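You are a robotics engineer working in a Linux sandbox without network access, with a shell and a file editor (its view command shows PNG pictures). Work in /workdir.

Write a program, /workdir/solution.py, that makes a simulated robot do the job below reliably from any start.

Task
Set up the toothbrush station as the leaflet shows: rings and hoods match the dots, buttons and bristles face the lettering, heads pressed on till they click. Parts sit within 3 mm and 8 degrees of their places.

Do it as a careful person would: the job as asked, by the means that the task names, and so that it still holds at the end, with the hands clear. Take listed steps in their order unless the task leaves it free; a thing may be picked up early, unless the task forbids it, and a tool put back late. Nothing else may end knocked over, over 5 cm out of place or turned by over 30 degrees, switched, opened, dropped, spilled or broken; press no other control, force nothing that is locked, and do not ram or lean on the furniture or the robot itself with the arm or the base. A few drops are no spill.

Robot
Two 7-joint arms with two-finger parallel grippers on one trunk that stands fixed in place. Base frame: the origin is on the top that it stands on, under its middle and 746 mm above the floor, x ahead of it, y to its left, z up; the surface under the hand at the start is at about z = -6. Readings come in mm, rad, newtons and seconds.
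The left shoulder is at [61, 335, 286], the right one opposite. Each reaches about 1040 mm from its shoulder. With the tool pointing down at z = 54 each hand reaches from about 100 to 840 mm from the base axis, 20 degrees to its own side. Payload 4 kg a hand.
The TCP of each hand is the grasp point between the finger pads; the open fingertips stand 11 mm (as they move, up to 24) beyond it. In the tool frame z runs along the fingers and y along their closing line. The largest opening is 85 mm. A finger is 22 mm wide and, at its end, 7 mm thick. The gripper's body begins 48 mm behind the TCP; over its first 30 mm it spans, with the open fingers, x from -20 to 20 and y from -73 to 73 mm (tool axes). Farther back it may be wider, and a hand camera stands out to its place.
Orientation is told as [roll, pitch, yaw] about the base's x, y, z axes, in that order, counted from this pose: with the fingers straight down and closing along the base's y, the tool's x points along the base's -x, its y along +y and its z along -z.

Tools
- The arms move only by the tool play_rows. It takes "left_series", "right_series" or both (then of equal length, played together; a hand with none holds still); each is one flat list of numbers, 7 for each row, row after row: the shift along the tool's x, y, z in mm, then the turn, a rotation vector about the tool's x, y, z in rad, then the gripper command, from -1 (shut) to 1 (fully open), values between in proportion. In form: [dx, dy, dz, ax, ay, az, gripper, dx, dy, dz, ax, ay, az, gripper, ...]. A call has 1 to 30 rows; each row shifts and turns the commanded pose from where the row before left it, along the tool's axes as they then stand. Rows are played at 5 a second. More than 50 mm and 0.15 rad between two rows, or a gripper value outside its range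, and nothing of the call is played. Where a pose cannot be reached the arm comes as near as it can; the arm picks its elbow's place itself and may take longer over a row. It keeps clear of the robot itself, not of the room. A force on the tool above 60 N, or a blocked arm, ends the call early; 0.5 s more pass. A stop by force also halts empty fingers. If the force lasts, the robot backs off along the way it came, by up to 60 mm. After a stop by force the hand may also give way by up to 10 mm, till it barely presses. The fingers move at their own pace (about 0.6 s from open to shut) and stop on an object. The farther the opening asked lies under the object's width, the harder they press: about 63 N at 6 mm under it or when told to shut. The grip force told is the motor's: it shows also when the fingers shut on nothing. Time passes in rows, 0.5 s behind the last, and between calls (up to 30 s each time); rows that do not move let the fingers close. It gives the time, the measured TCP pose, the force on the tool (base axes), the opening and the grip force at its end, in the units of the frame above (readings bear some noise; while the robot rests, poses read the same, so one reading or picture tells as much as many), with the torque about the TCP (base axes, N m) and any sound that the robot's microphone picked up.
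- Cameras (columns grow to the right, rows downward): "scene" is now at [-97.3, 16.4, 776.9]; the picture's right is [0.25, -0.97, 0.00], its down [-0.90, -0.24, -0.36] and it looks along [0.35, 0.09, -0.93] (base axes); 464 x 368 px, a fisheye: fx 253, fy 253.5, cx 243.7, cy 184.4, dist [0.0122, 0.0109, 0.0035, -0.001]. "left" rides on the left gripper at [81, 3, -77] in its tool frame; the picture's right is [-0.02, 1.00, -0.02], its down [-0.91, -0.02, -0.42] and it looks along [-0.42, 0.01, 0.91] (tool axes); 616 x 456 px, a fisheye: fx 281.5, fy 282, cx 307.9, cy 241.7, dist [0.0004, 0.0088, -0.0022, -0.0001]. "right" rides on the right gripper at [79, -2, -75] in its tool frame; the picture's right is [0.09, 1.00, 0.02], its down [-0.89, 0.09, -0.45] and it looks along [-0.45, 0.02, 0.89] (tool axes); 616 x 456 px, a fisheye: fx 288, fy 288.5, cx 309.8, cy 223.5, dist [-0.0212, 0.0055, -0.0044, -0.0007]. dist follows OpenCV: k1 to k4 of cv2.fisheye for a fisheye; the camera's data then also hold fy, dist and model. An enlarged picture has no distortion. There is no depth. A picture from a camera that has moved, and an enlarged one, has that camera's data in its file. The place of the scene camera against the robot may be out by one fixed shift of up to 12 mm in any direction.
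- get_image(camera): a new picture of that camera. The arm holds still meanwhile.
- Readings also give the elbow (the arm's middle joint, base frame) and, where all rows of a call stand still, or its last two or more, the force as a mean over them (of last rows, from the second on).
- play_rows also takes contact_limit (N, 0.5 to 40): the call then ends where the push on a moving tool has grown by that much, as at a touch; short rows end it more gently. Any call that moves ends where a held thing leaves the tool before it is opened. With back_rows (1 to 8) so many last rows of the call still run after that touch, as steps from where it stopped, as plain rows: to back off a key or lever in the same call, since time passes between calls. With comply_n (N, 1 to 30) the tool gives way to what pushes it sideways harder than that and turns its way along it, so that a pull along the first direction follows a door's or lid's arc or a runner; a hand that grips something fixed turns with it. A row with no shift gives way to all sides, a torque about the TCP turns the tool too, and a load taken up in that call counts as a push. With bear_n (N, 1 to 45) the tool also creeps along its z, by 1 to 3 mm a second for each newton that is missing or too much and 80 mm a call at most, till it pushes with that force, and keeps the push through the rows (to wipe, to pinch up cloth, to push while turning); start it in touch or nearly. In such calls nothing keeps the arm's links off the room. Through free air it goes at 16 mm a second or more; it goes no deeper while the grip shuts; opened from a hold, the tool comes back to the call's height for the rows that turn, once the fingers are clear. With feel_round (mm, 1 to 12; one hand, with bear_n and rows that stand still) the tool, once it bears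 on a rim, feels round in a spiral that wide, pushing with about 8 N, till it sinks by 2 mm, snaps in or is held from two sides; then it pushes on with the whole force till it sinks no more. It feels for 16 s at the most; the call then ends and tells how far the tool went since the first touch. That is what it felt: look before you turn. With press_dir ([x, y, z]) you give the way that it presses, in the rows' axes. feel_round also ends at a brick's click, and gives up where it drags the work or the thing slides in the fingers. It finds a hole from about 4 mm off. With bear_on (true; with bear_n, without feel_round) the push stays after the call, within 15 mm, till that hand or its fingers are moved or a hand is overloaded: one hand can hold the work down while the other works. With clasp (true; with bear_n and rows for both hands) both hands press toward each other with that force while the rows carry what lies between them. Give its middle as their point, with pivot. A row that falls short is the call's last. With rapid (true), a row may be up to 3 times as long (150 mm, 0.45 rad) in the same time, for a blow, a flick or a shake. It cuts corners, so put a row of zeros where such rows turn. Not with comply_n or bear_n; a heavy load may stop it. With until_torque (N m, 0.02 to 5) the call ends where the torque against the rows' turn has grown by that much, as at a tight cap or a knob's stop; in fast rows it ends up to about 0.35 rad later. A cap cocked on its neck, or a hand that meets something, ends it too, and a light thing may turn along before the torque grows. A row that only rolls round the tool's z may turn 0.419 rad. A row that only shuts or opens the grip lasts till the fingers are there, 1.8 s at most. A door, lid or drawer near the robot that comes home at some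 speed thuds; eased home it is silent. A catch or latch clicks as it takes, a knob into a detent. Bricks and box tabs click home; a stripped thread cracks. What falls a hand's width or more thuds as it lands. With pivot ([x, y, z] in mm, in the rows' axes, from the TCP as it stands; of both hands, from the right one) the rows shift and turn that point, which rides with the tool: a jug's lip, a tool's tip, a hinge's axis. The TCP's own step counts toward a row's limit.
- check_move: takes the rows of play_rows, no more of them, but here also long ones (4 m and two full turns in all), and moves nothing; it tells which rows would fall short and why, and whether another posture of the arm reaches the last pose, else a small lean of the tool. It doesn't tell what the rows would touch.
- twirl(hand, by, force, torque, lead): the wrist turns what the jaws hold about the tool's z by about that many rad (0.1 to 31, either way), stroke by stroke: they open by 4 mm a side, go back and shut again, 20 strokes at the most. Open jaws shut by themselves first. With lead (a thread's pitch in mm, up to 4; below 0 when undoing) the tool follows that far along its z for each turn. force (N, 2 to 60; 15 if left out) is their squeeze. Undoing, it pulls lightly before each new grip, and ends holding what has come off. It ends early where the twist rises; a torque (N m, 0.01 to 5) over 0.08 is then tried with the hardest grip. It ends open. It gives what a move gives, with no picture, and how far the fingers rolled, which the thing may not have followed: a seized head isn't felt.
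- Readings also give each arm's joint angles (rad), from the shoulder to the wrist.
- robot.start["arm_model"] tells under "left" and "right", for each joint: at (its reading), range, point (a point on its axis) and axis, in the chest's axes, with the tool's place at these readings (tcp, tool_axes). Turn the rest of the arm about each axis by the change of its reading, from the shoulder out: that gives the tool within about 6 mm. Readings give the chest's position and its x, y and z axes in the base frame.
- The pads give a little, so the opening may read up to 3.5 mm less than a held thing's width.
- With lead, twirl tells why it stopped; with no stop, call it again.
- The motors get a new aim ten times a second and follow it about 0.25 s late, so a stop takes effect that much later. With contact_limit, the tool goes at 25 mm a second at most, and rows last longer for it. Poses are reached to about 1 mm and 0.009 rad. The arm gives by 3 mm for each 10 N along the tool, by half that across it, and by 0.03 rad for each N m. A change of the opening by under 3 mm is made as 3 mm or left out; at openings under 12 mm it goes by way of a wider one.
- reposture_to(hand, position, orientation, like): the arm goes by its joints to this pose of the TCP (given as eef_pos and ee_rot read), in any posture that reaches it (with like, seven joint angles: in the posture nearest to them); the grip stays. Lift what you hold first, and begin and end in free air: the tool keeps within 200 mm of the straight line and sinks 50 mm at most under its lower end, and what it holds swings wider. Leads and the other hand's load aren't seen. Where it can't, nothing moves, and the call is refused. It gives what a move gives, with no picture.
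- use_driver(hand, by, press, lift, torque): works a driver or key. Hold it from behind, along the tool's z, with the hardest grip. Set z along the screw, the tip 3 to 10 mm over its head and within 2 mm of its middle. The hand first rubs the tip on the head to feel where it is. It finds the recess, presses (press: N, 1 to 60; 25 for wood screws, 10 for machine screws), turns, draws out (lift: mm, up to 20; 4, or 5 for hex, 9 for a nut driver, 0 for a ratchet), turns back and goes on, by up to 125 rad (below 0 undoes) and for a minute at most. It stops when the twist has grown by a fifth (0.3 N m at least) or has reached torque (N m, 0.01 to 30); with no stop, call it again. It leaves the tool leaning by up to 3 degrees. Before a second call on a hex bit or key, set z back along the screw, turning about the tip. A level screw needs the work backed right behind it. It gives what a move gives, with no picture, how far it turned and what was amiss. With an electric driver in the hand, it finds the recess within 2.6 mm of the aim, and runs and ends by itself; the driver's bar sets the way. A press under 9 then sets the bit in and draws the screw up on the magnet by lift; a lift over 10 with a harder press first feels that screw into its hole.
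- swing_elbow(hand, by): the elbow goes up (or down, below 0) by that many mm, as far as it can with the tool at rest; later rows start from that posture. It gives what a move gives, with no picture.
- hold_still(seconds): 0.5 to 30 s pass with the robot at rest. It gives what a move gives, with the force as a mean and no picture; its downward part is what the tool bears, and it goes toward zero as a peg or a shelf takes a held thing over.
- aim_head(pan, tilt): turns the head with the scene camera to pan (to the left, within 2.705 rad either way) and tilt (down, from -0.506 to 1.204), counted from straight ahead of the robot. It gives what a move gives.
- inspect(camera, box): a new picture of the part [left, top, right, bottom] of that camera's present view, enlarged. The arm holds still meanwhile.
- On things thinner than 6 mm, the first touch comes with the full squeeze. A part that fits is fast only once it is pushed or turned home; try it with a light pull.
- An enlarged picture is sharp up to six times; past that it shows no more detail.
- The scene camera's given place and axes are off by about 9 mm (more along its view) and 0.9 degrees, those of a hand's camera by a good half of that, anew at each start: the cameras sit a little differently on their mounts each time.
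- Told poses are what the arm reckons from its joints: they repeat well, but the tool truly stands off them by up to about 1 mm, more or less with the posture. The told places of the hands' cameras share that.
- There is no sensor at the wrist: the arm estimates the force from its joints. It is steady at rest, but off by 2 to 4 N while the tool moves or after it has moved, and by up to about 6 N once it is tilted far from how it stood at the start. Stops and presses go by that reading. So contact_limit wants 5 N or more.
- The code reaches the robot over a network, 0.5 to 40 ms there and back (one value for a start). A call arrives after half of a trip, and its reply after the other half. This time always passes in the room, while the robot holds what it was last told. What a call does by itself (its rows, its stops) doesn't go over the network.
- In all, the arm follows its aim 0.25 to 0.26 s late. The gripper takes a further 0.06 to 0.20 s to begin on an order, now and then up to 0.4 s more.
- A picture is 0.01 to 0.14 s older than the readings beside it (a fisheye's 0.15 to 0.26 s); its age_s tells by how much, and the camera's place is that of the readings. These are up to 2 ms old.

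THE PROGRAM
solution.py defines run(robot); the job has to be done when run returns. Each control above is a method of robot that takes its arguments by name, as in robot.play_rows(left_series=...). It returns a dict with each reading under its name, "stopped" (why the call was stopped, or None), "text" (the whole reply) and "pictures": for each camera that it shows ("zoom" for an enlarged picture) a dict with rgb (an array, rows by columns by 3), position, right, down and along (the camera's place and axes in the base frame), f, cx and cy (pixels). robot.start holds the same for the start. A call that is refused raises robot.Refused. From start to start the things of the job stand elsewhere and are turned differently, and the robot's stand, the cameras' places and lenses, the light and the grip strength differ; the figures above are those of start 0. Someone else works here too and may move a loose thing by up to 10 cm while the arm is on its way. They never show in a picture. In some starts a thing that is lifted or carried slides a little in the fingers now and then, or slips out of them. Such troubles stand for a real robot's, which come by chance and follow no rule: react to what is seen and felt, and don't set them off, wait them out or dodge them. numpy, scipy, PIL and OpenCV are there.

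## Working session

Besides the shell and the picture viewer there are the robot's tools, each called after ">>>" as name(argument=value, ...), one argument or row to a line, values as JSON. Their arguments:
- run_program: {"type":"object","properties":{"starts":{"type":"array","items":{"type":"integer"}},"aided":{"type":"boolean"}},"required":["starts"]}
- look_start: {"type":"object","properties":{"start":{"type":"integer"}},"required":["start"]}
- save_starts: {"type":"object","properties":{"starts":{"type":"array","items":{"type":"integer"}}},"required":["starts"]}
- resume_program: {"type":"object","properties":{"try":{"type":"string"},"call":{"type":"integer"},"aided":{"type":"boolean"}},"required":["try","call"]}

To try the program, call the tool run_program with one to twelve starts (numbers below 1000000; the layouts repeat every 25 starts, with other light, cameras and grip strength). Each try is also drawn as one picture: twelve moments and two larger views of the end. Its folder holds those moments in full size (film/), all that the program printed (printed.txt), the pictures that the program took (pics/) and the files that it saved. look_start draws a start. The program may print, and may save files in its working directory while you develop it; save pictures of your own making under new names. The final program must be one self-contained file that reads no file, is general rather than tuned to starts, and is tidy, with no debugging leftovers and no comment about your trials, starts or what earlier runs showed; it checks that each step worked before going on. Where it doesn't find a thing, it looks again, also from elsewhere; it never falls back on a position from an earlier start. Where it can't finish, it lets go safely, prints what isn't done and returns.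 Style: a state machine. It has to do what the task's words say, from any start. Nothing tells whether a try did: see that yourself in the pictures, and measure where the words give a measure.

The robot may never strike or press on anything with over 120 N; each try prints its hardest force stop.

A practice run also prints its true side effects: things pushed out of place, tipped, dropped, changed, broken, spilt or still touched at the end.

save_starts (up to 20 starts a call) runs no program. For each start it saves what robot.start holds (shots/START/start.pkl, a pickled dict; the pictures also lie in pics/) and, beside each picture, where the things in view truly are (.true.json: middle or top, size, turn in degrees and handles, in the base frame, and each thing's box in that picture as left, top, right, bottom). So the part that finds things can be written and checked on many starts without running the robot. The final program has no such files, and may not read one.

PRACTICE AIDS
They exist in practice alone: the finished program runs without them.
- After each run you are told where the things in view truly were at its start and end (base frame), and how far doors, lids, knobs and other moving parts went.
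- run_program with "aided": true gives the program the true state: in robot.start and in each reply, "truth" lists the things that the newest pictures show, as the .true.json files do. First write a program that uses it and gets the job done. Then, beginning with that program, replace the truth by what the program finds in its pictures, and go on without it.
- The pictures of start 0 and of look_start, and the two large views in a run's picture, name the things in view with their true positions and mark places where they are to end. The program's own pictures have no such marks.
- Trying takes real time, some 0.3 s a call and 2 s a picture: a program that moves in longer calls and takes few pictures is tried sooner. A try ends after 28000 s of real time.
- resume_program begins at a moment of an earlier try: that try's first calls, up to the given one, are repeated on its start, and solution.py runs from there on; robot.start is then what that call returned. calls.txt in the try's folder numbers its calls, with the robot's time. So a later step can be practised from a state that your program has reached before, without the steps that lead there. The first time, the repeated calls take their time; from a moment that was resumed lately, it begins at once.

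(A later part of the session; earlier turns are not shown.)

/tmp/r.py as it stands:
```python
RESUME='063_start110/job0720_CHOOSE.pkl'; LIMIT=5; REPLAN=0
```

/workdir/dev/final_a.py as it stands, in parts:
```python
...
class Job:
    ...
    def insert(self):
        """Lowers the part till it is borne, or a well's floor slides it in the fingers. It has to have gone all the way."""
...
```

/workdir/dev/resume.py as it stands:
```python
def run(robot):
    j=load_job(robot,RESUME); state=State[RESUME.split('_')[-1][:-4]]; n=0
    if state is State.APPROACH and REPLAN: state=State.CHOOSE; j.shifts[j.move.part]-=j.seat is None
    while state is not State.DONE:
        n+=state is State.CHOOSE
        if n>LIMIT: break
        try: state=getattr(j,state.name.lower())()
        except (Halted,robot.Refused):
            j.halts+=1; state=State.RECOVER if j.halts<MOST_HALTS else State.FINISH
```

View /workdir/runs/068_start215/film.png

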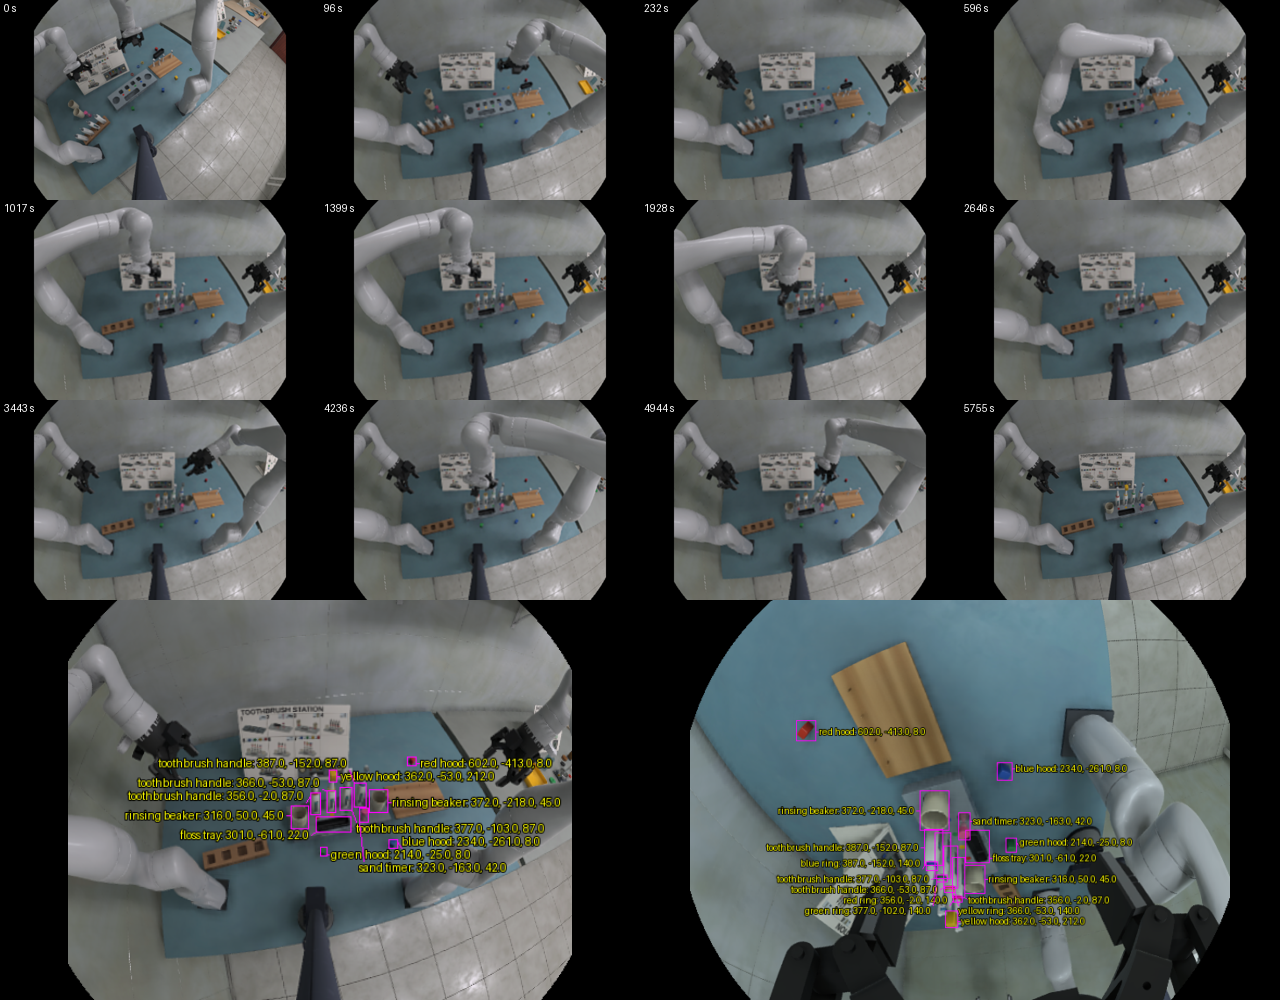

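```bash
cd /workdir && ls runs/068_start215 && ls runs/068_start215/pics | wc -l && cat calls.sh seg.sh res.sh && head -5 runs/068_start215/calls.txt | cut -c1-300
```

```text
calls.txt
film
film.png
pics
printed.txt
solution.py
1980
#!/bin/bash
# calls.sh RUN FROM TO
awk -v a=$2 -v b=$3 '{ if (match($0,/#[0-9]+/)) n=substr($0,RSTART+1,RLENGTH-1)+0; if (n>=a && n<=b) print }' /workdir/runs/$1/log.txt | grep -v '^     err' | grep -v '^ =' | cut -c1-${4:-200}
#!/bin/bash
# seg.sh RUN FROM TO: state-level log
awk -v a=$2 -v b=$3 '{ if (match($0,/#[0-9]+/)) n=substr($0,RSTART+1,RLENGTH-1)+0; if (n>=a && n<=b) print }' /workdir/runs/$1/log.txt | grep -E '^( \*|==|!!|   look)|REFUSED' | sed -E 's/([0-9]\.[0-9])[0-9]+/\1/g; s/ +/ /g; s/^ look (#[0-9]+).*/\1/' | cut -c1-${4:-150} | awk '/^#/{printf "%s ",$0; next}1'
#!/bin/bash
# res.sh RUN CALL [number of CHOOSE states to run]
cd /workdir; f=$(ls runs/$1/job$(printf %04d $2)_*.pkl | head -1); echo "RESUME='${f#runs/}'; LIMIT=${3:-999}; REPLAN=${4:-0}" > /tmp/r.py; cat /tmp/r.py
python build.py /tmp/r.py dev/resume.py dev/hook.py; rm -f log.txt
1 1.4 s aim_head
2 1.4 s get_image
3 1.4 s inspect
4 1.5 s inspect
5 1.5 s inspect
```

```bash
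cd /workdir && sed -n 1,400p src/k_job.py
```

```text
# ---------------------------------------------------------------- the job

STEPS = (("timer", "tray"), ("beaker",), ("handle",), ("ring",), ("head",), ("hood",))
# How far a part goes into or over its host, how far short of that it is already caught by it,
# from how far above it is aimed, and how far under its width the fingers are told to shut.
Handling = collections.namedtuple("Handling", "entry slack hover squeeze")
HANDLING = {"timer": Handling(22, 10, 20, 5), "tray": Handling(22, 10, 20, 5), "beaker": Handling(22, 10, 20, 5),
            "handle": Handling(22, 10, 65, 8), "ring": Handling(33, 7, 18, 4), "head": Handling(24, 19, 20, 11),
            "hood": Handling(25, 10, 20, 4)}
HEAD_POSES = ((0.0, 1.05), (0.5, 0.9), (-0.5, 0.9), (0.0, 0.7))  # pan and tilt
ELBOW_ROOM = 330  # an arm that stands nearer to the back wall could strike what hangs there
# Camera places over a hand's half of the table and over the rest of it (x, y, azimuth).
LOOKOUTS = ((170, 460, QUARTER), (430, 410, 0.0), (410, 130, 0.0), (170, 110, -QUARTER))
FURTHER_LOOKOUTS = ((230, -90, -0.8), (480, 20, 0.0), (780, 30, 0.0), (780, 280, 0.0), (620, 260, QUARTER))
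# Camera places toward a spot (distance, azimuth, tilt).
CLOSE_LOOKS = ((330, -2.6, -0.1), (380, -QUARTER, 0.2), (290, -0.2, -0.42), (320, 1.2, -0.1))
SEARCH_LOOKS = ((400, -2.6, -0.1), (430, -QUARTER, 0.1), (380, -0.2, -0.42), (400, 1.2, -0.1))
FRONT_LOOKS = ((320, -2.6, 0.2), (320, -3.5, 0.2))
ALL_ROUND = tuple((330, azimuth, 0.15) for azimuth in np.arange(-3, 5) * np.pi / 4)
TILES = corners((-510, -255, 0, 255, 510), (-230, 20, 270), [25])  # round the station
SURE, LIKELY = 0.95, 0.75  # ratings of a find
EASY = 6                   # the cost up to which a hold is an easy one
MOST_TRIES = 14
MOST_SHIFTS = 4
MOST_MISSES = 6
MOST_STAGES = 12
MOST_SURVEYS = 6
MOST_HALTS = 40

State = enum.Enum("State", "LOCATE PREPARE SURVEY CALIBRATE FIND CHOOSE EXAMINE APPROACH GRASP TWIST WRENCH LIFT CARRY "
                           "AIM INSERT PRESS RELEASE VERIFY INSPECT SEARCH RECOVER FINISH DONE")


class Seat:
    """A part's place, at an offset from its host: the station, or the part in the seat below."""

    def __init__(self, kind, offset, colour=None, below=None, after=None):
        self.kind = kind
        self.offset = np.array(offset, float)
        self.position = self.offset + (below.position if below else 0)
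        self.colour = colour
        self.below = below
        self.after = after or below
        self.part = None
        self.inspected = False
        self.tries = 0

    def __str__(self):
        return f"{self.colour} {self.kind}" if self.colour else self.kind

    @property
    def ready(self):
        return self.part is None and self.tries < MOST_TRIES and (self.after is None or self.after.part is not None)

    @property
    def covered(self):
        """The part that lies between the fingers as this seat's part is put over it."""
        return self.below.part if self.kind == "hood" else None

    def takes(self, part):
        return (part.kind, part.colour) == (self.kind, self.colour)

    def stack(self):
        """The seats under this one, and this one."""
        return (self.after.stack() if self.after else []) + [self]

    def goal(self, station):
        on_part = self.below and self.below.part
        return standing(on_part.point(self.offset) if on_part else station.point(self.position), yaw_of(station.pose))

    def holds(self, part, station):
        """Whether a part sits well in this seat. A handle is at first held to half of what the task allows."""
        goal = self.goal(station)
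        askew = wrap(yaw_of(part.pose) - yaw_of(goal), 2 * np.pi / SYMMETRY[self.kind]) * (SYMMETRY[self.kind] <= 2)
        angle = 0.07 if self.kind == "handle" and not self.inspected else 0.12
        return norm(part.middle - part.at(goal).middle) < 2.9 and max(abs(askew), lean_of(part.pose)) < angle

    def bed(self, station):
        """A part that sits well stands upright at its seat's height, more exactly than a picture tells."""
        self.part.pose = standing((*self.part.point((0, 0, self.part.shape.middle[2]))[:2], self.goal(station)[2, 3]),
                                  yaw_of(self.part.pose))


def seats_for(colours):
    """All seats in the leaflet's order, for the dots' colours from left to right."""
    wells = [Seat(kind, (*at, WELL_FLOOR)) for kind, at, _ in WELLS]
    handles = [seat for seat in wells if seat.kind == "handle"]
    rings = [Seat("ring", (0, 0, 128), colours[COLUMNS.index(seat.offset[0])], seat) for seat in handles]
    heads = [Seat("head", (0, 0, 137.3), None, ring.below, ring) for ring in rings]
    hoods = [Seat("hood", (0, -4.25, 52.3), ring.colour, head) for ring, head in zip(rings, heads)]
    return wells + rings + heads + hoods


class Job:
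    """The state machine. Each state is the method of its name, which returns the next state."""

    def __init__(self, robot):
        self.robot = robot
        self.arms = [Arm(robot, name) for name in ("left", "right")]
        self.workers = self.arms  # those that have room to work
        self.arm = self.arms[0]  # the arm at work; the other one is parked
        self.scene = None
        self.seats = []
        self.move = None         # the planned Move of a part
        self.seat = None         # the seat that it goes to; None if it is only set down
        self.held = None         # its pose in the tool's frame while it is gripped
        self.origin = None       # its pose when it was lifted
        self.goal = None         # the pose at which it is to be let go
        self.lost = []           # parts that are no longer where they were
        self.examined = set()    # the handles of which it is known how they are turned
        self.views = []          # those of the latest survey
        self.shifts = collections.Counter()  # how often each part has been moved other than to its seat
        self.pressing = ()       # the step for which room has just been made
        self.surveys = 0
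        self.halts = 0
        self.misses = 0

    def run(self):
        state = State.LOCATE
        while state is not State.DONE:
            try:
                state = getattr(self, state.name.lower())()
            except (Halted, self.robot.Refused):
                self.halts += 1
                state = State.RECOVER if self.halts < MOST_HALTS else State.FINISH

    # -------- getting about

    def other(self, arm):
        return self.arms[arm is self.arms[0]]

    def parking(self, arm):
        """Where a hand waits: out of the other one's way, with the station in its camera's field."""
        y = np.clip(self.scene.station.middle[1] + arm.side * 380, -500, 400)
        return hand_pose((280, y, 365), arm.side * QUARTER, 0.33) if arm in self.workers else arm.aim

    def stow(self, arm):
        """Stretches an arm out along the wall for good, so that its elbow stays low, and turns its camera to the station."""
        station = self.scene.station
        x = apply(inverse(station.pose), arm.shoulder)[0]
        goal = station.pose @ hand_pose((x - np.sign(x) * 560, 290, 370), QUARTER, 0.2)
        arm.move(shift((goal - arm.aim)[:3, 3]) @ arm.aim)
        arm.raise_elbow()
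        roll = wrap(arm.joints[6] + yaw_of(inverse(arm.aim) @ goal)) - arm.joints[6]
        arm.move(*(arm.aim @ turn(Z * roll * share) for share in (1 / 3, 2 / 3)), goal)

    def nearer(self, spot):
        return self.workers[-int(spot[1] < self.scene.station.middle[1])]

    def park(self, arm):
        if apart(arm.aim, self.parking(arm), 5, 0.1):
            arm.move(arm.arc(arm.aim)[0])
            arm.swing(self.parking(arm))

    def engage(self, arm):
        self.park(self.other(arm))
        self.arm = arm

    def travel(self, goal, *load):
        """Brings the tool over all things to above a goal; higher while a tall part is unaccounted for.

        A load is carried low, and as little as may be over places from which it would be hard to get back."""
        arm, scene = self.arm, self.scene
        body = np.vstack([hand_skin(round(opening))[::5] for opening in (arm.opening, arm.asked)]
                         + [apply(self.held, part.shape.points) for part in load])
        prisms = scene.prisms(*load)[len(scene.robot):]
        least = scene.table + max([45 if load else 105] + [2 * SHAPES[kind].radius + 30 for kind, _ in self.missing()])
        direct, *others = [route(arm, goal, body, prisms, least, via)
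                           for via in (scene.courses(arm.aim[:3, 3], goal[:3, 3]) if load else [()])]
        others = [poses for poses in others if all(arm.posture(pose) is not None for pose in poses)]
        arm.follow(min([direct, *others], key=lambda poses: scene.risk(poses, body)), bool(load))

    def look_round(self, spot, radius, looks, ahead=0.0):
        """Views of a spot from those of several sides, counted from the azimuth ahead, that the hand can get to."""
        arm, views, prisms = self.arm, [], self.obstacles(self.arm)
        for distance, azimuth, tilt in looks:
            straight = arm.viewpoint(spot, distance, ahead + arm.side * azimuth, tilt)
            lens = (straight @ arm.mount)[:3, 3]
            for pose in (standing(lens, aside) @ shift(-lens) @ straight for aside in (0, 0.6, -0.6, 1.2, -1.2)):
                if strain(arm, pose) < np.inf and not crowding(apply(pose, hand_skin(round(FULL_OPENING))), prisms):
                    arm.move(arm.arc(pose)[0])
                    arm.asked = FULL_OPENING
                    arm.follow([*arm.arc(pose), pose])
                    views.append(arm.look(ball(spot, radius)))
                    break
        return views

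    # -------- keeping track of the parts

    def loose(self):
        return [part for part in self.scene.parts if all(seat.part is not part for seat in self.seats)]

    def unexamined(self):
        return [part for part in self.loose() if part.kind == "handle" and part not in self.examined]

    def missing(self):
        """How many parts of each (kind, colour) are still to be found."""
        return (collections.Counter((seat.kind, seat.colour) for seat in self.seats)
                - collections.Counter((part.kind, part.colour) for part in self.scene.parts))

    def find_missing(self, views, area, enough=SURE):
        """Looks for the missing parts in views: first for those that stand or lie flat, then for any other.

        Once a part has been lost and may lean anyhow, a flat guess has to be very good to end the search.
        Returns the leads to those that are still missing."""
        scene, rated = self.scene, collections.defaultdict(list)
        for stage, least in enumerate((SURE if scene.vacated else LIKELY, SURE, enough)):
            for (kind, colour), count in sorted(self.missing().items(), key=lambda item: -SHAPES[item[0][0]].radius):
                model = Thing(kind, scene.station.scale, np.eye(4), colour)
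                if stage < 2:
                    sides = SIDES[kind] if stage else (-Z, *SIDES[kind]) if kind == "hood" else (-Z,)
                    guesses, spread = scene.flat_guesses(model, count, views, area, sides), ON_SUPPORT
                else:
                    guesses, spread = [*scene.leaning_guesses(model, views), *strays(model, views, area, scene.relief)], ANY_WAY
                rated[kind, colour] += scene.rate(guesses, views, spread)
                for part in scene.adopt(rated[kind, colour], count, least, views):
                    may_be_racked = "rack" not in scene.props or part.bottom > scene.table + 3
                    if kind == "handle" and lean_of(part.pose) < 0.1 and may_be_racked and not scene.rack_of(part):
                        scene.find_rack(part, views)
        return [lead for key in self.missing() for lead in scene.leads(rated[key])]

    def look_near(self, thing, enough):
        """If the like of a thing is missing, looks round its place from close by. Returns further leads."""
        if not self.missing()[thing.kind, thing.colour]:
            return []
        spot = thing.middle * (1, 1, 0)
        self.engage(self.nearer(spot))
        area = np.clip(area_round(spot[None], 190), *self.scene.area)
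        return self.find_missing(self.look_round(spot, 170, SEARCH_LOOKS), area, enough)

    def lose(self, part):
        self.scene.parts.remove(part)
        self.lost.append(part)
        self.scene.vacated.append(part.middle)
        return State.SEARCH

    def holding(self):
        return self.arm.opening > max(self.arm.asked + 1, self.move.width - 5)

    @property
    def place(self):
        """The tool's pose that brings the held part to its goal."""
        return self.goal @ inverse(self.held)

    # -------- planning

    def obstacles(self, arm, *but):
        other = self.other(arm)
        parked = Prism(np.vstack([outline(800, 100, at=spot) for spot in (other.shoulder, self.parking(other)[:, 3])]))
        return self.scene.prisms(*but) + self.scene.walls + [parked]

    def plan(self, part, goals, *but, **options):
        return plan_move(part, goals, {arm: self.obstacles(arm, part, *but) for arm in self.workers}, **options)

    def can_pick(self, part, limit, *but, coming=()):
        """Whether a hand can take a part at a cost under a limit, with some things gone and these prisms added."""
        obstacles = {arm: [*self.obstacles(arm, part, *but), *coming] for arm in self.workers}
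        return any(best_hold(arm, part, grasp, obstacles[arm]).cost < limit for grasp in grasps_of(part, True) for arm in obstacles)

    def candidates(self, seat):
        """The loose parts for a seat. One that lies across it or is nearly in it is the only one."""
        spot = seat.goal(self.scene.station)[:3, 3]
        parts = [part for part in self.loose() if seat.takes(part)]
        return [part for part in parts if Prism(part.points()).beside(spot) < 15 and part.top > spot[2]] or parts

    def jam(self, part):
        rack = self.scene.rack_of(part) if part.kind == "handle" else None
        return untwist(part, rack) if rack else 0.0

    def plan_twist(self, seat):
        """A Move that frees a handle in the rack, while the others still weigh that down. A stubborn one waits for room."""
        parts = self.candidates(seat)
        for part in parts:
            if self.jam(part) and self.shifts[part] < 2 * (1 + len(COLUMNS) - len(parts)):
                goal = spun(part, self.jam(part)).pose
                if self.shifts[part]:
                    yield from sorted(self.plan_wrench(part, goal), key=lambda move: move.cost + move.brace.cost)
                yield self.plan(part, [goal])

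    def plan_wrench(self, part, goal):
        """Moves that turn a handle in its socket while the other hand holds the rack by another one, arms uncrossed."""
        scene = self.scene
        for arm, helper in itertools.permutations(self.workers, 2):
            move = plan_move(part, [goal], {arm: scene.prisms(part) + scene.walls})
            for other in scene.parts if move else ():
                if other.kind == "handle" and scene.rack_of(other) and (other.middle - part.middle)[1] * helper.side > 30:
                    hand = [Prism(apply(pose, solid.points), 12) for pose in (move.pick, move.goal @ move.grasp)
                            for solid in BODY_SOLIDS + finger_solids(move.opening)]
                    brace = plan_move(other, [other.pose], {helper: scene.prisms(other) + scene.walls + hand})
                    if brace:
                        yield move._replace(brace=brace)

    def plan_seating(self, seat):
        """The best Move of a part straight into a seat."""
        moves = [self.plan(part, [seat.goal(self.scene.station)], seat.covered) for part in self.candidates(seat)]
        yield from sorted(filter(None, moves), key=lambda move: (abs(self.jam(move.part)), move.cost))

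    def plan_detour(self, seat):
        """A Move of a part to a free spot: one from where it can be brought on to a seat, or else any."""
        for part in self.candidates(seat):
            lying = lean_of(part.pose) > 0.3
            stops = self.scene.free_poses(part, (-Z, *SIDES[part.kind]) if lying else (-Z,))
            yield self.plan(part, [seat.goal(self.scene.station)], seat.covered, stops=stops)
            if lying and self.shifts[part] < MOST_SHIFTS:
                yield from self.plan_aside(part)

    def plan_aside(self, part):
        """A Move of a part to a free spot. Before a handle leaves the rack, those that jam there are freed."""
        if self.scene.rack_of(part):
            yield from self.plan_twist(next(seat for seat in self.seats if seat.takes(part)))
        yield self.plan(part, self.scene.free_poses(part, [-part.pose[2, :3]]), seating=False)

    def plan_clearing(self, seat):
        """A Move that takes a neighbour out of the way of a part for a seat; at need one that is seated already."""
        seated = [other.part for other in self.seats if other.part and other.kind in ("timer", "tray", "beaker")]
        for part in self.candidates(seat):
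            loose = sorted(self.loose(), key=lambda other: -norm(other.middle - part.middle))
            near = [other for other in seated + loose[:-1] if self.shifts[other] < MOST_SHIFTS
                    and norm(other.middle - part.middle) < part.shape.radius + 2 * other.shape.radius + 50]
            for limit in (EASY, np.inf):
                if self.can_pick(part, limit, *near):
                    for other in list(near):
                        if self.can_pick(part, limit, *(rest for rest in near if rest is not other)):
                            near.remove(other)
                    yield from itertools.chain.from_iterable(map(self.plan_aside, near[::-1]))

    def plan_ahead(self, _):
        """A Move that takes a part from where a hand will hardly get at it once more seats are filled."""
        station, loose = self.scene.station, self.loose()
        for part in loose:
            if Prism(station.points()).beside(part.middle) < 100 and part.bottom < self.scene.table + 4 and self.shifts[part] < 2:
                last = max(index for index, seat in enumerate(self.seats) if seat.kind == part.kind)
                coming = [Prism(solid.points) for seat in self.seats[:last + 1] if not seat.part and self.candidates(seat) != [part]
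                          for solid in Thing(seat.kind, station.scale, seat.goal(station)).solids()]
                if coming and any(not self.can_pick(part, limit + 2, *loose, coming=coming) and self.can_pick(part, limit, *loose)
                                  for limit in (EASY, np.inf)):
                    yield from self.plan_aside(part)

    # -------- states

    def locate(self):
        """The head finds the station roughly. That tells where the walls are, before the arms go anywhere."""
        camera = Camera("scene", self.robot.start["pictures"]["scene"])
        for pan, tilt in HEAD_POSES:
            self.robot.aim_head(pan=pan, tilt=tilt)
            lens = inverse(told_pose(self.robot.get_image(camera="scene")["pictures"]["scene"]))
            boxes = [camera.box(apply(lens, ball(spot, 260))) for spot in corners((280, 500), (-160, 0, 160), [30])]
            station = find_station([View(camera, self.robot.inspect(camera="scene", box=box)["pictures"]["zoom"]) for box in boxes])
            if station:
                self.scene = Scene(station, [arm.shoulder for arm in self.arms])
                self.workers = [arm for arm in self.arms if self.scene.walls[0].beside(arm.shoulder) > ELBOW_ROOM]
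                return State.PREPARE if self.workers else State.FINISH
        return State.FINISH

    def prepare(self):
        """Raises the hands and parks them."""
        for arm in self.arms:
            arm.walls = self.scene.walls
            arm.move(at_height(arm.aim, max(arm.aim[2, 3], 330)))
            if arm in self.workers:
                arm.move(shift((320, arm.shoulder[1], 350) - arm.aim[:3, 3]) @ arm.aim)
            else:
                self.stow(arm)
        self.park(self.arm)
        return State.SURVEY

    def survey(self):
        """The hands look over the table, each time from somewhat different places."""
        swerve = 0.15 * ((self.surveys + 1) // 2) * (-1) ** self.surveys
        bias, tiles = self.scene.top.centre[1] / 1000, apply(self.scene.station.pose, TILES)
        self.surveys += 1
        self.views = []
        for arm in self.workers:
            self.engage(arm)
            self.park(arm)
            for x, y, azimuth in LOOKOUTS + FURTHER_LOOKOUTS * (len(self.workers) == 1):
                spot = np.array([x, (arm.side + bias) * y, 0.0])
                for view in self.look_round(spot, 400, [(440, azimuth, -0.42)], swerve):
                    self.views += [view] + [arm.look(tile + corners((-150, 150), (-150, 150), [0])) for tile in tiles if arm.faces(tile)]
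        return State.FIND if self.seats else State.CALIBRATE

    def calibrate(self):
        """Finds the station exactly. Its dots, seen from all round, show how the hands' cameras sit."""
        again = State.SURVEY if self.surveys < MOST_SURVEYS else State.FINISH
        station = find_station(self.views)
        if not station:
            return again
        spot = station.point(DOTS.mean(0))
        for arm in self.arms[::-1]:
            if arm in self.workers:
                self.engage(arm)
                self.views += self.look_round(spot, 115, CLOSE_LOOKS)
            else:
                self.views.append(arm.look(ball(spot, 115)))
        for reach in (20, 5):
            sightings = read_dots(self.views, station, reach)
            if len({(view.camera, index) for view, index, *_ in sightings}) < len(self.arms) * len(DOTS):
                return again
            station, misfit = fit_cameras(sightings, station)
        if misfit > 2:
```

```bash
cd /workdir && sed -n 400,712p src/k_job.py
```

```text
        if misfit > 2:
            return again
        balance(self.views, station)
        self.scene.props["station"] = station
        self.seats = seats_for(dot_colours(sightings))
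        return State.FIND

    def find(self):
        """Finds the props and the parts in the survey's views."""
        self.park(self.arm)
        self.scene.find_top(self.views)
        self.scene.find_leaflet(self.views)
        self.scene.find_board(self.views)
        views, self.views = self.views, []
        for lead in self.find_missing(views, self.scene.area):
            self.look_near(lead, LIKELY)
        return State.CHOOSE

    def choose(self):
        """Plans the next move of the first step that isn't done. Each step is inspected before the next.

        A part for which there is no move is looked at anew."""
        for kinds in (self.pressing, *STEPS):
            seats = [seat for seat in self.seats if seat.kind in kinds]
            ready = [seat for seat in seats if seat.ready]
            if ready and "handle" in kinds and self.unexamined():
                return State.EXAMINE
            planners = self.plan_twist, self.plan_seating, self.plan_detour, self.plan_clearing
            for planner, seat in (*zip([self.plan_ahead], ready), *itertools.product(planners, ready)):
                self.move = next(filter(None, planner(seat)), None)
                if self.move and self.move.part in self.unexamined():
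                    return State.EXAMINE
                if self.move:
                    self.seat = None if apart(self.move.goal, seat.goal(self.scene.station), 1, 4) else seat
                    seat.tries += planner in (self.plan_seating, self.plan_detour)
                    self.shifts[self.move.part] += self.seat is None
                    self.pressing = kinds if planner == self.plan_clearing else ()
                    return State.WRENCH if self.move.brace else State.APPROACH
            if any(seat.part and not seat.inspected for seat in seats):
                return State.INSPECT
            if any(self.missing()[seat.kind, seat.colour] for seat in ready) and self.surveys < MOST_SURVEYS:
                return State.SURVEY
            for seat in ready:
                for part in self.candidates(seat):
                    if self.scene.misses_at(part) < 2:
                        seat.tries += 1
                        return self.lose(part)
        return State.FINISH

    def examine(self):
        """Looks at loose handles from all round to see how they and their rack are turned."""
        first = self.unexamined()[0]
        parts = [part for part in self.unexamined() if norm(part.middle - first.middle) < 200]
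        self.examined.update(parts)
        spot = np.mean([part.middle for part in parts], 0)
        self.engage(self.nearer(spot))
        views = self.look_round(spot, max(norm(part.middle - spot) for part in parts) + 80, ALL_ROUND)
        for part in parts if views else ():
            part.pose = oriented(part, views, self.scene.blockers(part)).pose
        if views and self.scene.rack_of(first):
            self.scene.find_rack(first, views)
        return State.CHOOSE

    def approach(self):
        """Comes down over the part, looking twice whether it and its neighbours are still there."""
        arm, part = self.move.arm, self.move.part
        self.engage(arm)
        arm.asked = self.move.opening
        planned = self.move.pick
        self.travel(planned)
        views = [arm.look(ball(part.middle, 120))]
        for other in self.loose():
            if norm(other.middle - part.middle) < 180 and not self.scene.misses_at(other) and self.scene.gone(other, views[0]):
                return self.lose(other)
        self.scene.track(part, views, ON_SUPPORT)
        if apart(planned, self.move.pick, 9, 0.25):
            return State.CHOOSE
        arm.move(shift(Z * self.move.clearance) @ self.move.pick, speed=100, settle=2)
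        views.append(arm.look(ball(part.middle, part.shape.radius + 12)))
        if part.kind != "handle":
            part.pose = oriented(part, views, self.scene.blockers(part)).pose
        if not self.scene.track(part, views, NEARBY):
            return self.lose(part)
        return State.CHOOSE if apart(planned, self.move.pick, 9, 0.25) else State.GRASP

    def grasp(self):
        """Shuts the fingers on the part; their opening has to be its width then."""
        arm, part, pick = self.arm, self.move.part, self.move.pick
        above = shift(Z * self.move.clearance) @ pick
        arm.move(above, speed=50)
        arm.feel(pick)
        if (arm.pose - pick)[2, 3] < 3:
            arm.grip(self.move.width - HANDLING[part.kind].squeeze)
            if self.holding() and arm.opening < self.move.width + 2 + 18 * abs(pick[2, 1]):
                for seat in self.seats:
                    seat.part = None if seat.part is part else seat.part
                self.held = centred(inverse(arm.pose) @ part.pose @ self.move.spin, self.move.grasp)
                self.goal, self.origin = self.move.goal, arm.pose @ self.held
                self.misses = arm.clicks = 0
                if self.scene.rack_of(part.at(self.goal)):
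                    return State.TWIST
                return State.LIFT if apart(self.origin, self.goal, 20, 0.3) else State.INSERT
            arm.grip(self.move.opening)
        arm.failed.append(pick)
        arm.move(above, speed=60)
        return self.lose(part)

    def twist(self):
        """Turns a handle in its socket by stages, rocking it and pressing it down, for as long as the grip is good.

        A rack that goes along is turned back, which it does easily with the pressure off."""
        arm, part, props = self.arm, self.move.part, self.scene.props
        rack, foot = props["rack"], part.point((0, 0, 9))
        arm.failed.append(self.move.pick)
        for _ in range(MOST_STAGES):
            angle = wrap(yaw_of(self.goal) - yaw_of(arm.pose @ self.held))
            stages = int(abs(angle) / 0.25) + 1
            arm.bear(36)
            rock(arm, foot, rack.pose[:3, 0], 3, twist=angle / stages)
            arm.ease()
            self.scene.find_rack(part, [either.look(rack.points()) for either in self.arms])
            strayed = wrap(yaw_of(props["rack"].pose) - yaw_of(rack.pose))
            went_along = 0.05 < strayed * np.sign(angle) < 0.4
            if went_along:
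                arm.move(standing(foot, -strayed) @ shift(-foot) @ arm.aim, turn_speed=0.3)
            if stages == 1 and not went_along or (self.place - arm.pose)[2, 3] > 28 or arm.opening > 30 * part.scale:
                break
        return State.RELEASE

    def wrench(self):
        """Turns a stubborn handle in its socket, rocking it, while the other hand holds the rack."""
        part, rack = self.move.part, self.scene.props["rack"]
        self.examined.discard(part)
        moves = sorted((self.move, self.move.brace), key=lambda move: move.arm is not self.nearer(rack.middle))
        self.engage(moves[0].arm)
        with self.gripping(moves[0]), self.gripping(moves[1]):
            angle = wrap(yaw_of(self.move.goal) - yaw_of(part.pose))
            rock(self.move.arm, part.point((0, 0, 9)), rack.pose[:3, 0], 3 + int(15 * abs(angle)), twist=angle)
        return State.EXAMINE

    @contextlib.contextmanager
    def gripping(self, move):
        """Holds a thing for a while. Whatever happens, the hand lets go and is parked afterwards."""
        self.arm = arm = move.arm
        arm.asked = move.opening
        arm.failed.append(move.pick)
        try:
            self.travel(move.pick)
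            arm.move(shift(Z * move.clearance) @ move.pick, speed=100, settle=2)
            arm.feel(move.pick)
            if (arm.pose - move.pick)[2, 3] < 3:
                arm.grip(move.width - 8)
            if abs(arm.opening - move.width) > 5:
                raise Halted(arm.text)
            yield
        finally:
            arm.grip(move.opening)
            self.park(arm)

    def lift(self):
        """Raises the part. A handle is drawn by stages; if the rack comes along, it is put back and worked loose."""
        arm, part, start = self.arm, self.move.part, self.arm.aim
        rack = self.scene.rack_of(part)
        if not rack:
            arm.move(shift(Z * 30) @ start, speed=40)
            return State.CARRY if self.holding() else State.RECOVER
        if self.misses:
            rock(arm, part.point((0, 0, 9)), rack.pose[:3, 0], 12, rise=20, swivel=0.12)
        for rise in (24 if self.misses else 12, 40):
            arm.move(shift(Z * rise) @ start, speed=30, settle=1)
            part.pose = arm.pose @ self.held
            if not self.holding():
                return State.RECOVER
            views = [either.look(rack.points()) for either in self.arms]
            if self.scene.rack_rose(views, part, rise):
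                arm.feel(start)
                part.pose = self.origin
                return self.miss(State.LIFT, 3)
        if self.misses:
            self.scene.find_rack(part.at(self.origin), views)
        self.misses = 0
        return State.CARRY

    def carry(self):
        self.travel(self.place, self.move.part)
        return State.AIM if self.holding() else State.RECOVER

    def aim(self):
        """Hovers over the goal and sees how the part hangs in the fingers and where its host stands.

        A head that turns out to face the wrong way is set down again."""
        arm, part, seat = self.arm, self.move.part, self.seat
        handling = HANDLING[part.kind]
        arm.move(shift(Z * (handling.entry * part.scale + handling.hover)) @ self.place, speed=100, settle=2)
        part.pose = arm.pose @ self.held
        points = np.vstack([ball(part.middle, part.shape.radius + 5), ball(self.goal[:3, 3] + Z * 10, 38)])
        own, aside = arm.look(points), self.other(arm).look(points)
        if seat:
            host, play = (seat.below.part, HOST_PLAY) if seat.below else (self.scene.station, STATION_PLAY)
            blockers = self.scene.blockers(host) + arm.solids()
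            host = fit(host, [own], play, blockers, shift(host.point(seat.offset)))
            aside = aligned(aside, host, STATION_PLAY, blockers)
            self.goal = standing(host.point(seat.offset), yaw_of(self.goal))
        slid = [part.at(shift(Z * -drop) @ arm.pose @ turn(Y * angle) @ self.held)
                for drop in (0, 4, 8, 13) for angle in (0, -0.08, 0.08, -0.18, 0.18)]
        blockers = self.scene.blockers(part) + arm.solids()
        seen = best_fit(slid, [own, aside], IN_HAND, blockers, arm.pose)
        if agreement(seen, [own], blockers)[0] > 0.6:
            part.pose, self.held = seen.pose, inverse(arm.pose) @ seen.pose
        if seat and part.kind == "head" and banding(part.at(part.pose @ turn(Z * np.pi)), [own]) > banding(part, [own]) + 0.12:
            return self.miss(State.AIM, MOST_MISSES)
        unsure = unit(arm.pose[:3, 0] * (1, 1, 0))
        self.goal = shift(unsure * 1.5 * (self.misses // 2) * (-1) ** self.misses) @ self.goal
        return State.INSERT

    def insert(self):
        """Lowers the part till it is borne, or a well's floor slides it in the fingers. It has to have gone all the way."""
        arm, part = self.arm, self.move.part
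        arm.move(at_height(self.place, max(arm.aim[2, 3], self.place[2, 3] + 4)), speed=25, turn_speed=0.2)
        borne = arm.feel(shift(Z * -9) @ self.place)
        short = (arm.pose - self.place)[2, 3]
        if not self.holding() or not self.seat:
            return State.RELEASE
        if (borne or not self.seat.below) and short < HANDLING[part.kind].slack:
            return State.PRESS if part.kind == "head" else State.RELEASE
        return self.miss(State.AIM, 2 - borne) if apart(self.origin, self.goal, 20, 0.3) else State.RELEASE

    def miss(self, again, weight=1):
        """Counts a failed go. After too many, the part is set down: on a free spot, or where it came from."""
        self.misses += weight
        if self.misses < MOST_MISSES:
            return again
        arm, part = self.arm, self.move.part
        arm.failed.append(arm.pose)
        stuck = again is State.LIFT or not self.seat
        if self.seat and self.seat.after:
            self.seat.after.inspected = False
        self.seat, self.goal, self.misses = None, arm.pose @ self.held if stuck else self.origin, 0
        if stuck:
            return State.INSERT
        grasp, prisms, least = Grasp(0, inverse(self.held), self.move.width, False), self.obstacles(arm, part), np.inf
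        for pose in self.scene.free_poses(part, [-Z]):
            hold = best_hold(arm, part.at(pose), grasp, prisms)
            if hold.cost < least:
                least, self.goal = hold.cost, pose @ hold.spin
        return State.CARRY

    def press(self):
        """Pushes the head on, harder and harder, till it clicks."""
        arm = self.arm
        with contextlib.suppress(Halted):
            for _ in range(32):
                if arm.force[2] > (12 if arm.clicks else 52):
                    break
                arm.move(shift(Z * -2) @ arm.aim, speed=12)
        arm.ease()
        return State.RELEASE

    def release(self):
        arm, part = self.arm, self.move.part
        girth = 2 * np.abs(apply(self.held, part.shape.points)[:, 1]).max()
        arm.grip((self.move.width if self.seat else girth) + 8)
        top = max(part.at(pose).top for pose in (arm.pose @ self.held, self.goal))
        part.pose, self.held = self.goal, None
        if self.seat:
            self.seat.part, self.seat.inspected = part, False
        self.examined.discard(part)
        arm.move(shift(Z * (top + 12 - lowest_point(arm.pose, arm.asked))) @ arm.aim, speed=80, settle=2)
        return State.EXAMINE if part.kind == "handle" and self.scene.rack_of(part) else State.VERIFY

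    def verify(self):
        """Sees whether the part stayed where it was let go."""
        part = self.move.part
        there = self.scene.track(part, [self.arm.look(ball(part.middle, part.shape.radius + 18))], NEARBY)
        if self.seat:
            return State.CHOOSE if there and self.seat.holds(part, self.scene.station) else State.INSPECT
        return State.CHOOSE if there else self.lose(part)

    def inspect(self):
        """Looks from the front at newly seated parts and at the brushes so far. A part that sits badly counts as loose."""
        station = self.scene.station
        stacks = [seat.stack() for seat in self.seats if seat.part and (seat.below or not seat.inspected)]
        seats = [seat for seat in self.seats if seat.part and any(seat in stack for stack in stacks)]
        points = np.vstack([seat.part.points() for seat in seats] + [station.point(DOTS)])
        spot = (points.min(0) + points.max(0)) / 2
        views = []
        for arm in (self.arm, self.other(self.arm)):
            if len(views) < 2 and arm in self.workers:
                self.engage(arm)
                views += self.look_round(spot, norm(points - spot).max() + 10, FRONT_LOOKS, yaw_of(station.pose) + QUARTER)
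        views = [aligned(view, station, STATION_PLAY, self.scene.blockers(station)) for view in views]
        for seat in seats:
            part, blockers = seat.part, self.scene.blockers(seat.part)
            rises = np.linspace(0, HANDLING[part.kind].entry, 6)
            tips = (0, -0.18, 0.18) if part.kind == "tray" else (0,)
            guesses = [part.at(shift(Z * rise) @ part.pose @ turn(Y * tip)) for tip in tips for rise in rises]
            seen = best_fit(guesses, views, ON_SHAFT if part.kind == "head" else IN_SEAT, blockers)
            if (part.kind == "handle" and not (seat.holds(seen, station) and shade(seen, views, blockers) > 0.2)
                    or part.kind == "head" and banding(seen, views, blockers) < -0.1):
                seen = fit(oriented(seen, views, blockers), views, IN_SEAT, blockers)
            part.pose = seen.pose
            if views and agreement(part, views, blockers)[0] < (0.5 if seat.holds(part, station) or seat.below else 0.72):
                seat.part = None
                self.lose(part)
            elif seat.holds(part, station):
                seat.bed(station)
            elif seat.tries < MOST_TRIES:
                seat.part = None
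            seat.inspected = True
        return State.SEARCH if self.lost else State.CHOOSE

    def search(self):
        """Looks round where parts were last seen, and over the whole table if that doesn't do."""
```

```bash
cd /workdir && python - <<'E'
import re,itertools
L=[l.split() for l in open('runs/068_start215/calls.txt')]
ab={'play_rows':'p','inspect':'i','get_image':'g','check_move':'c','reposture_to':'R','swing_elbow':'E','aim_head':'h','hold_still':'H'}
s=''
for k in range(0,1400,50):
    print(k+1,L[k][1],''.join(ab.get(l[3],'?') for l in L[k:k+50]))
E
ls runs/068_start215/pics | sed -n '1,6p;400,404p'; ls runs/068_start215/film; cat mont.py; cat dev/hook.py
```

```text
1 1.4 hgiiiiiipppppRpRppRpiiiiippRpiiiiippRpiiiiiiiippii
51 63.4 iiiiipRppRpiiiiiippRpiiiiiippRpiiiiiippRpiiiiipRpi
101 114.0 ppippipRpipRpRpippipRpipRpRRpipippppcppiippppipRRp
151 236.3 ipippppcppiippppipRpipRpipRRpipippppcppiippppipipi
201 321.8 ppppcppiippppippipRpippipRpipRpipRpipRpipRpipRpipi
251 391.0 ppppppiipppiipppRpipRpipRpipRpipRpipippppppiipppii
301 464.1 pppiipppRpipRpipRpipRpipRpipRpipRpipippppppiipppii
351 534.3 pppRpipRpipRpipRpipRpipRpipRpipippppiipiicppiipppp
401 605.7 ipRpipippppiipiicppiippppipipippppiipiicppiippppip
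451 681.0 ipippppiipiicpppiippppipRpippipRRpipippppcppiipppp
501 767.8 ipRpipRpipRpipippppcppiippppipRpipippppcppiippppip
551 846.9 ipippppcppiippppipRpipRpipRpipippppcppiipppppppppp
601 916.6 pppppipipippppcppiippppppppppppipRpipRpipRpRpippip
651 996.1 pippippipRpipRpipipippppppipRRpipipppppppipRpipRpi
701 1084.8 pRpRpippippippippipRpipRpipipippppppipRRpipipppppp
751 1190.2 pipRpipRpipRpippippippipRpippipRpipRpipRRpipippppp
801 1282.5 pippippipRRpipippppppppppppppppppppppipRpipRpipRpR
851 1370.0 pippippippippipRpipRpipipippppppipRRpipipppppppipR
901 1458.5 pipRpipRpippippippipRpippipRpipRpipRRpipippppppipp
951 1549.6 ippippipipRpRpippippipRpipRpRpippipRpipRppRpiiiiip
1001 1646.7 pRpiiiiiiippRpiiiiiiippiiiiiipRppRpiiiiiippRpiiiii
1051 1691.5 ippRpiiiiiiippRpiiiiipRpRpippipRpipipipRpippipRpip
1101 1830.3 RpippipRpipipipRpipppipRpipRpipRpippipRpipRpRpippi
1151 1950.5 ppipRpipRppRpiiiiippRpiiiiiippRpiiiiiiippRpiiiiiii
1201 2001.1 pRppRpiiiippRpiiiiiiiippRpiiiiiiiippRpiiiiiipRpRpi
1251 2077.1 ppipRpipRpRpippippipRpipRppRpiiiiiippRpiiiiiippRpi
1301 2156.7 iiiiippiiiiiiipRppRpiiiiippRpiiiiiippRpiiiiiiippRp
1351 2203.4 iiiiiiipRpRpippipRpipRpRpippippipRpipRppRpiiiiiipp
000_left.json
000_left.png
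000_right.json
000_right.png
000_scene.json
000_scene.png
1315_zoom.png
1319_zoom.json
1319_zoom.png
1325_zoom.json
1325_zoom.png
00_0s.png
01_96s.png
02_232s.png
03_596s.png
04_1017s.png
05_1399s.png
06_1928s.png
07_2646s.png
08_3443s.png
09_4236s.png
10_4944s.png
11_5755s.png
import sys
from PIL import Image
def mont(out, cols, files, scale=1.0):
    ims=[Image.open(f).convert('RGB') for f in files]
    ims=[i.resize((int(i.width*scale),int(i.height*scale)),Image.LANCZOS) for i in ims]
    W=max(i.width for i in ims);H=max(i.height for i in ims)
    rows=(len(ims)+cols-1)//cols
    m=Image.new('RGB',(W*cols,H*rows))
    for k,i in enumerate(ims): m.paste(i,(W*(k%cols),H*(k//cols)))
    m.save(out)
if __name__=='__main__':
    mont(sys.argv[1],int(sys.argv[2]),sys.argv[4:],float(sys.argv[3]))
import pickle,time
_LOG=open('log.txt','w'); _N=[0,0]
np.set_printoptions(precision=2,suppress=True,linewidth=200)
def log(*a): print(*a,file=_LOG,flush=True)
class Spy:
    def __init__(s,robot):
        s._r=robot; s.start=robot.start; s.Refused=robot.Refused; s.truth=robot.start.get('truth')
    def __getattr__(s,k):
        f=getattr(s._r,k)
        def g(**kw):
            try: r=f(**kw)
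            except s.Refused as e:
                log('   REFUSED',k,e); raise
            _N[0]+=1; s.last=r
            if r.get('pictures'): s.truth=r.get('truth')
            if k=='inspect' and kw['camera']=='scene': pickle.dump(r['pictures']['zoom'],open('s%04d.pkl'%_N[0],'wb'))
            h=kw.get('hand') or ('left' if 'left_series' in kw else 'right')
            ex=[l for l in r['text'].split('\n') if l and not l.startswith(('t:','left_','right_','chest','head pan','left joints','right joints'))]
            if h+'_eef_pos' in r:
                o={a:b for a,b in kw.items() if 'series' not in a and a not in('position','orientation','like','hand')}
                log('   #%d %.1f'%(_N[0],r['t']),k[:4],len(kw.get(h+'_series',[]))//7,o or '',h[0],r[h+'_eef_pos'],r[h+'_ee_rot'],'F',r[h+'_ft_force'],'Tz',r[h+'_ft_torque'][2],'o',r[h+'_opening'],r[h+'_gripper_force'],'q',np.round(r[h+'_joint angles'],1).tolist(),r['stopped'] or '',ex or '',('E',r[h+'_elbow']) if _N[0]<20 else '')
            elif k=='check_move' and 'every row' not in r['text']: log('   #%d'%_N[0],r['text'][:400])
            return r
        return g
_look=Arm.look
def _spy_look(self,points):
    v=_look(self,points); r=self.robot.last; c=dict(r['pictures']['zoom']); v.number=_N[0]
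    c['rgb']=cv2.imencode('.png',c['rgb'])[1]
    pickle.dump(dict(cam=c,hand=self.name,pose=self.pose,opening=self.opening,truth=r.get('truth'),correction=self.camera.correction,bias=self.camera.bias,white=self.camera.white,tag=getattr(self,'tag','')),open('v%04d.pkl'%_N[0],'wb'))
    log('   look #%d'%_N[0],getattr(self,'tag',''))
    return v
Arm.look=_spy_look
def _ps(P): return '(%.1f %.1f %.1f | %.1f° lean %.1f°)'%(*P[:3,3],np.degrees(yaw_of(P)),np.degrees(lean_of(P)))
_J=[None]
def _vs(th):
    c=[t for t in (_J[0].robot.truth or []) if t['name'].endswith(str(th))]
    if not c: return ''
    t=min(c,key=lambda t:norm(th.middle-t['centre']))
    if norm(th.middle-t['centre'])>20 and th.kind in('head','handle','beaker'): return ''
    return ' TRUTH-err %s %.1f° tilt %s'%(np.round(th.middle-t['centre'],1),np.degrees(wrap(yaw_of(th.pose)-np.radians(t['yaw']),2*np.pi/SYMMETRY[th.kind]))*(SYMMETRY[th.kind]<3),t['tilt'])
def _wrap(name):
    f=getattr(Job,name)
    def g(self):
        _J[0]=self
        for a in self.arms: a.tag=name.upper()+(' '+self.move.part.kind if self.move else '')
        log('>>',name.upper(),'#%d'%_N[0]); t=time.process_time()
        K=self.scene.things() if self.scene else []; U=self.unexamined() if self.scene else []; H=self.held; P=None if H is None else self.place; I=[(s,s.part) for s in self.seats if s.part and not s.inspected]
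        try: r=f(self)
        except Exception as e: log('!! EXC',name,'#%d'%_N[0],type(e).__name__,[l for l in str(e).split('\n') if not l.startswith(('t:','left_','right_','chest','head pan','left joints','right joints'))]); raise
        m=self.move
        try:
          if name in('find','search'):
              for th in self.scene.things() if self.scene else ():
                  if th not in K: log(' =' if self.surveys==1 and name=='find' else '!! found' if th in self.scene.parts else ' =',th,_ps(th.pose),np.round(th.scale,3) if th not in self.scene.parts else '',_vs(th))
              for kind,colour in self.missing() if self.scene else ():
                  log('!! missing',kind,colour,[(t['centre'],t['tilt']) for t in self.robot.truth or [] if t['name'].endswith((colour+' ' if colour else '')+kind) and all(norm(p.middle-t['centre'])>10 for p in self.scene.parts)])
          if name=='locate' and self.scene: log(' = located',_ps(self.scene.station.pose),self.scene.station.scale,[a.name for a in self.workers])
          if name=='choose' and r.name in('APPROACH','WRENCH'): log('==','#%d'%_N[0],m.part,'' if self.seat else 'WRENCH !!' if m.brace else 'TWIST' if self.scene.rack_of(m.part.at(m.goal)) else 'DETOUR !!',m.arm.name,'cost %.1f'%m.cost,'tilt %.2f %.2f'%(np.pi-lean_of(m.pick),np.pi-lean_of(m.goal@m.grasp)),'w %.1f'%m.width,m.opening,'grasp',m.grasp[:3,3],_ps(m.part.pose),'cpu %.1f'%(time.process_time()-t))
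          if name=='examine': log(' * examine',[(_ps(p.pose),_vs(p)) for p in U[:1]],'rack',_ps(self.scene.props['rack'].pose) if 'rack' in self.scene.props else '')
          if name=='aim':
              D=self.held; log(' * aim',m.part,'foot',(D-H)[:3,3],'rot',np.degrees(rotvec(D@inverse(H))),_AG[0],_vs(m.part),'goal',(self.goal-m.goal)[:3,3])
          if name in('insert','press'): log(' *',name,m.part,(m.arm.pose-P)[:3,3],r.name,'clicks',m.arm.clicks)
          if name=='inspect':
              for s,p in I:
                  G=s.goal(self.scene.station); log(' * inspect',p,'OK' if s.part else 'BAD !!',p.middle-p.at(G).middle,'%.1f° lean %.1f°'%(np.degrees(wrap(yaw_of(p.pose)-yaw_of(G),2*np.pi/SYMMETRY[p.kind])),np.degrees(lean_of(p.pose))),getattr(p,'ag',0),_vs(p))
          if r.name in('SEARCH','RECOVER','SURVEY') and name!='prepare' or (name,r.name) in(('verify','INSPECT'),('insert','AIM'),('approach','CHOOSE')): log('!!',name,'->',r.name,'#%d'%_N[0],m and m.part,[str(p) for p in self.lost])
          if name in('choose','aim','press','inspect','search','recover'):
              R=self.robot; self.robot=None
              for a in self.arms: a.robot=None
              try: open('job%04d_%s.pkl'%(_N[0],r.name),'wb').write(_dumps(self))
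              finally:
                  self.robot=R
                  for a in self.arms: a.robot=R
        except Exception:
          import traceback; log('!! HOOK',traceback.format_exc())
        return r
    setattr(Job,name,g)
import io
class _P(pickle.Pickler):
    def persistent_id(s,o):
        if isinstance(o,type) and globals().get(o.__name__) is o: return o.__name__
class _U(pickle.Unpickler):
    def persistent_load(s,n): return globals()[n]
def _dumps(o): b=io.BytesIO(); _P(b).dump(o); return b.getvalue()
if 'Job' in globals():
    for _s in State:
        if hasattr(Job,_s.name.lower()): _wrap(_s.name.lower())
    _fr=Scene.find_rack
    def _fr2(self,*a):
        o=self.props.get('rack'); _fr(self,*a); n=self.props.get('rack'); log(' * rack',n and _ps(n.pose),'SAME' if n is o else '')
    Scene.find_rack=_fr2
    _track=Scene.track
    def _tr(self,th,*a,**k):
        P=th.pose; r=_track(self,th,*a,**k); log(' * track',th,r,(th.pose-P)[:3,3],'%.1f°'%np.degrees(wrap(yaw_of(th.pose)-yaw_of(P))),_AG[0],_vs(th)); return r
    Scene.track=_tr
if 'run' in globals(): run2=run
def run(robot):
    robot=Spy(robot); t0=time.time()
    try: run2(robot)
    except Exception:
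        import traceback; print(traceback.format_exc()[-300:]); log(traceback.format_exc())
    log('wall',time.time()-t0,'cpu',time.process_time())
def fix_old(j):
    if j.scene and not hasattr(j,'workers'):
        j.workers=j.arms; s=j.scene; s.walls=[]
        c=s.top.centre if hasattr(s,'top') else None
        y=yaw_of(s.station.pose)
        s.lay_top(s.station.pose@shift(Y*60) if c is None else standing((*c,s.table),y+wrap(heading(s.top.axes[:,0])-y,QUARTER)))
        for a in j.arms: a.walls=s.walls
def load_job(robot,path):
    j=_U(open('/workdir/runs/'+path,'rb')).load(); j.robot=robot; fix_old(j)
    for a in j.arms: a.robot=robot; a.read(robot.start); a.aim=a.pose if norm((a.aim-a.pose)[:3,3])>14 else a.aim
    _N[0]=int(path.split('job')[-1][:4])
    return j
_play=Arm.play
def _pl(self,rows,goal,**o):
    r=_play(self,rows,goal,**o)
    if norm(np.array(rows).ravel())>0: log('     err',self.name[0],self.tag.replace(' ','_'),len(rows),'feel' if o else 'move',int(r),*np.round((self.pose-goal)[:3,3],1),*np.round(rotvec(self.pose@inverse(goal))*1000))
    return r
Arm.play=_pl
_AG=[0]; _ag=agreement
def agreement(th,*a,**k):
    r=_ag(th,*a,**k); _AG[0]=th.ag=np.array(r); return r
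```

```bash
cd /workdir/runs/068_start215/pics && ls | grep png | awk -F_ '$1+0>=560 && $1+0<=700' | sort -n | tr '\n' ' '; cd /workdir; P=runs/068_start215/pics; python - <<'E'
import glob,sys
sys.path.insert(0,'/workdir')
from mont import mont
from PIL import Image
f=sorted(glob.glob('/workdir/runs/068_start215/pics/*_zoom.png'),key=lambda s:int(s.split('/')[-1].split('_')[0]))
f=[x for x in f if 560<=int(x.split('/')[-1].split('_')[0])<=660]
print([(x.split('/')[-1][:4],Image.open(x).size) for x in f])
E
```

```text
567_zoom.png 568_zoom.png 573_zoom.png 578_zoom.png 580_zoom.png 588_zoom.png 589_zoom.png 594_zoom.png 596_zoom.png 598_zoom.png 606_zoom.png 607_zoom.png 613_zoom.png 617_zoom.png 621_zoom.png 625_zoom.png 627_zoom.png 635_zoom.png 636_zoom.png 653_zoom.png 655_zoom.png 657_zoom.png 665_zoom.png 666_zoom.png 679_zoom.png 683_zoom.png 688_zoom.png 694_zoom.png 697_zoom.png 700_zoom.png [('567_', (616, 616)), ('568_', (616, 616)), ('573_', (616, 616)), ('578_', (616, 616)), ('580_', (616, 616)), ('588_', (616, 616)), ('589_', (616, 616)), ('594_', (616, 616)), ('596_', (616, 616)), ('598_', (616, 616)), ('606_', (616, 616)), ('607_', (616, 616)), ('613_', (616, 616)), ('617_', (616, 616)), ('621_', (616, 616)), ('625_', (616, 616)), ('627_', (616, 616)), ('635_', (616, 616)), ('636_', (616, 616)), ('653_', (616, 616)), ('655_', (616, 616)), ('657_', (616, 616))]
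```

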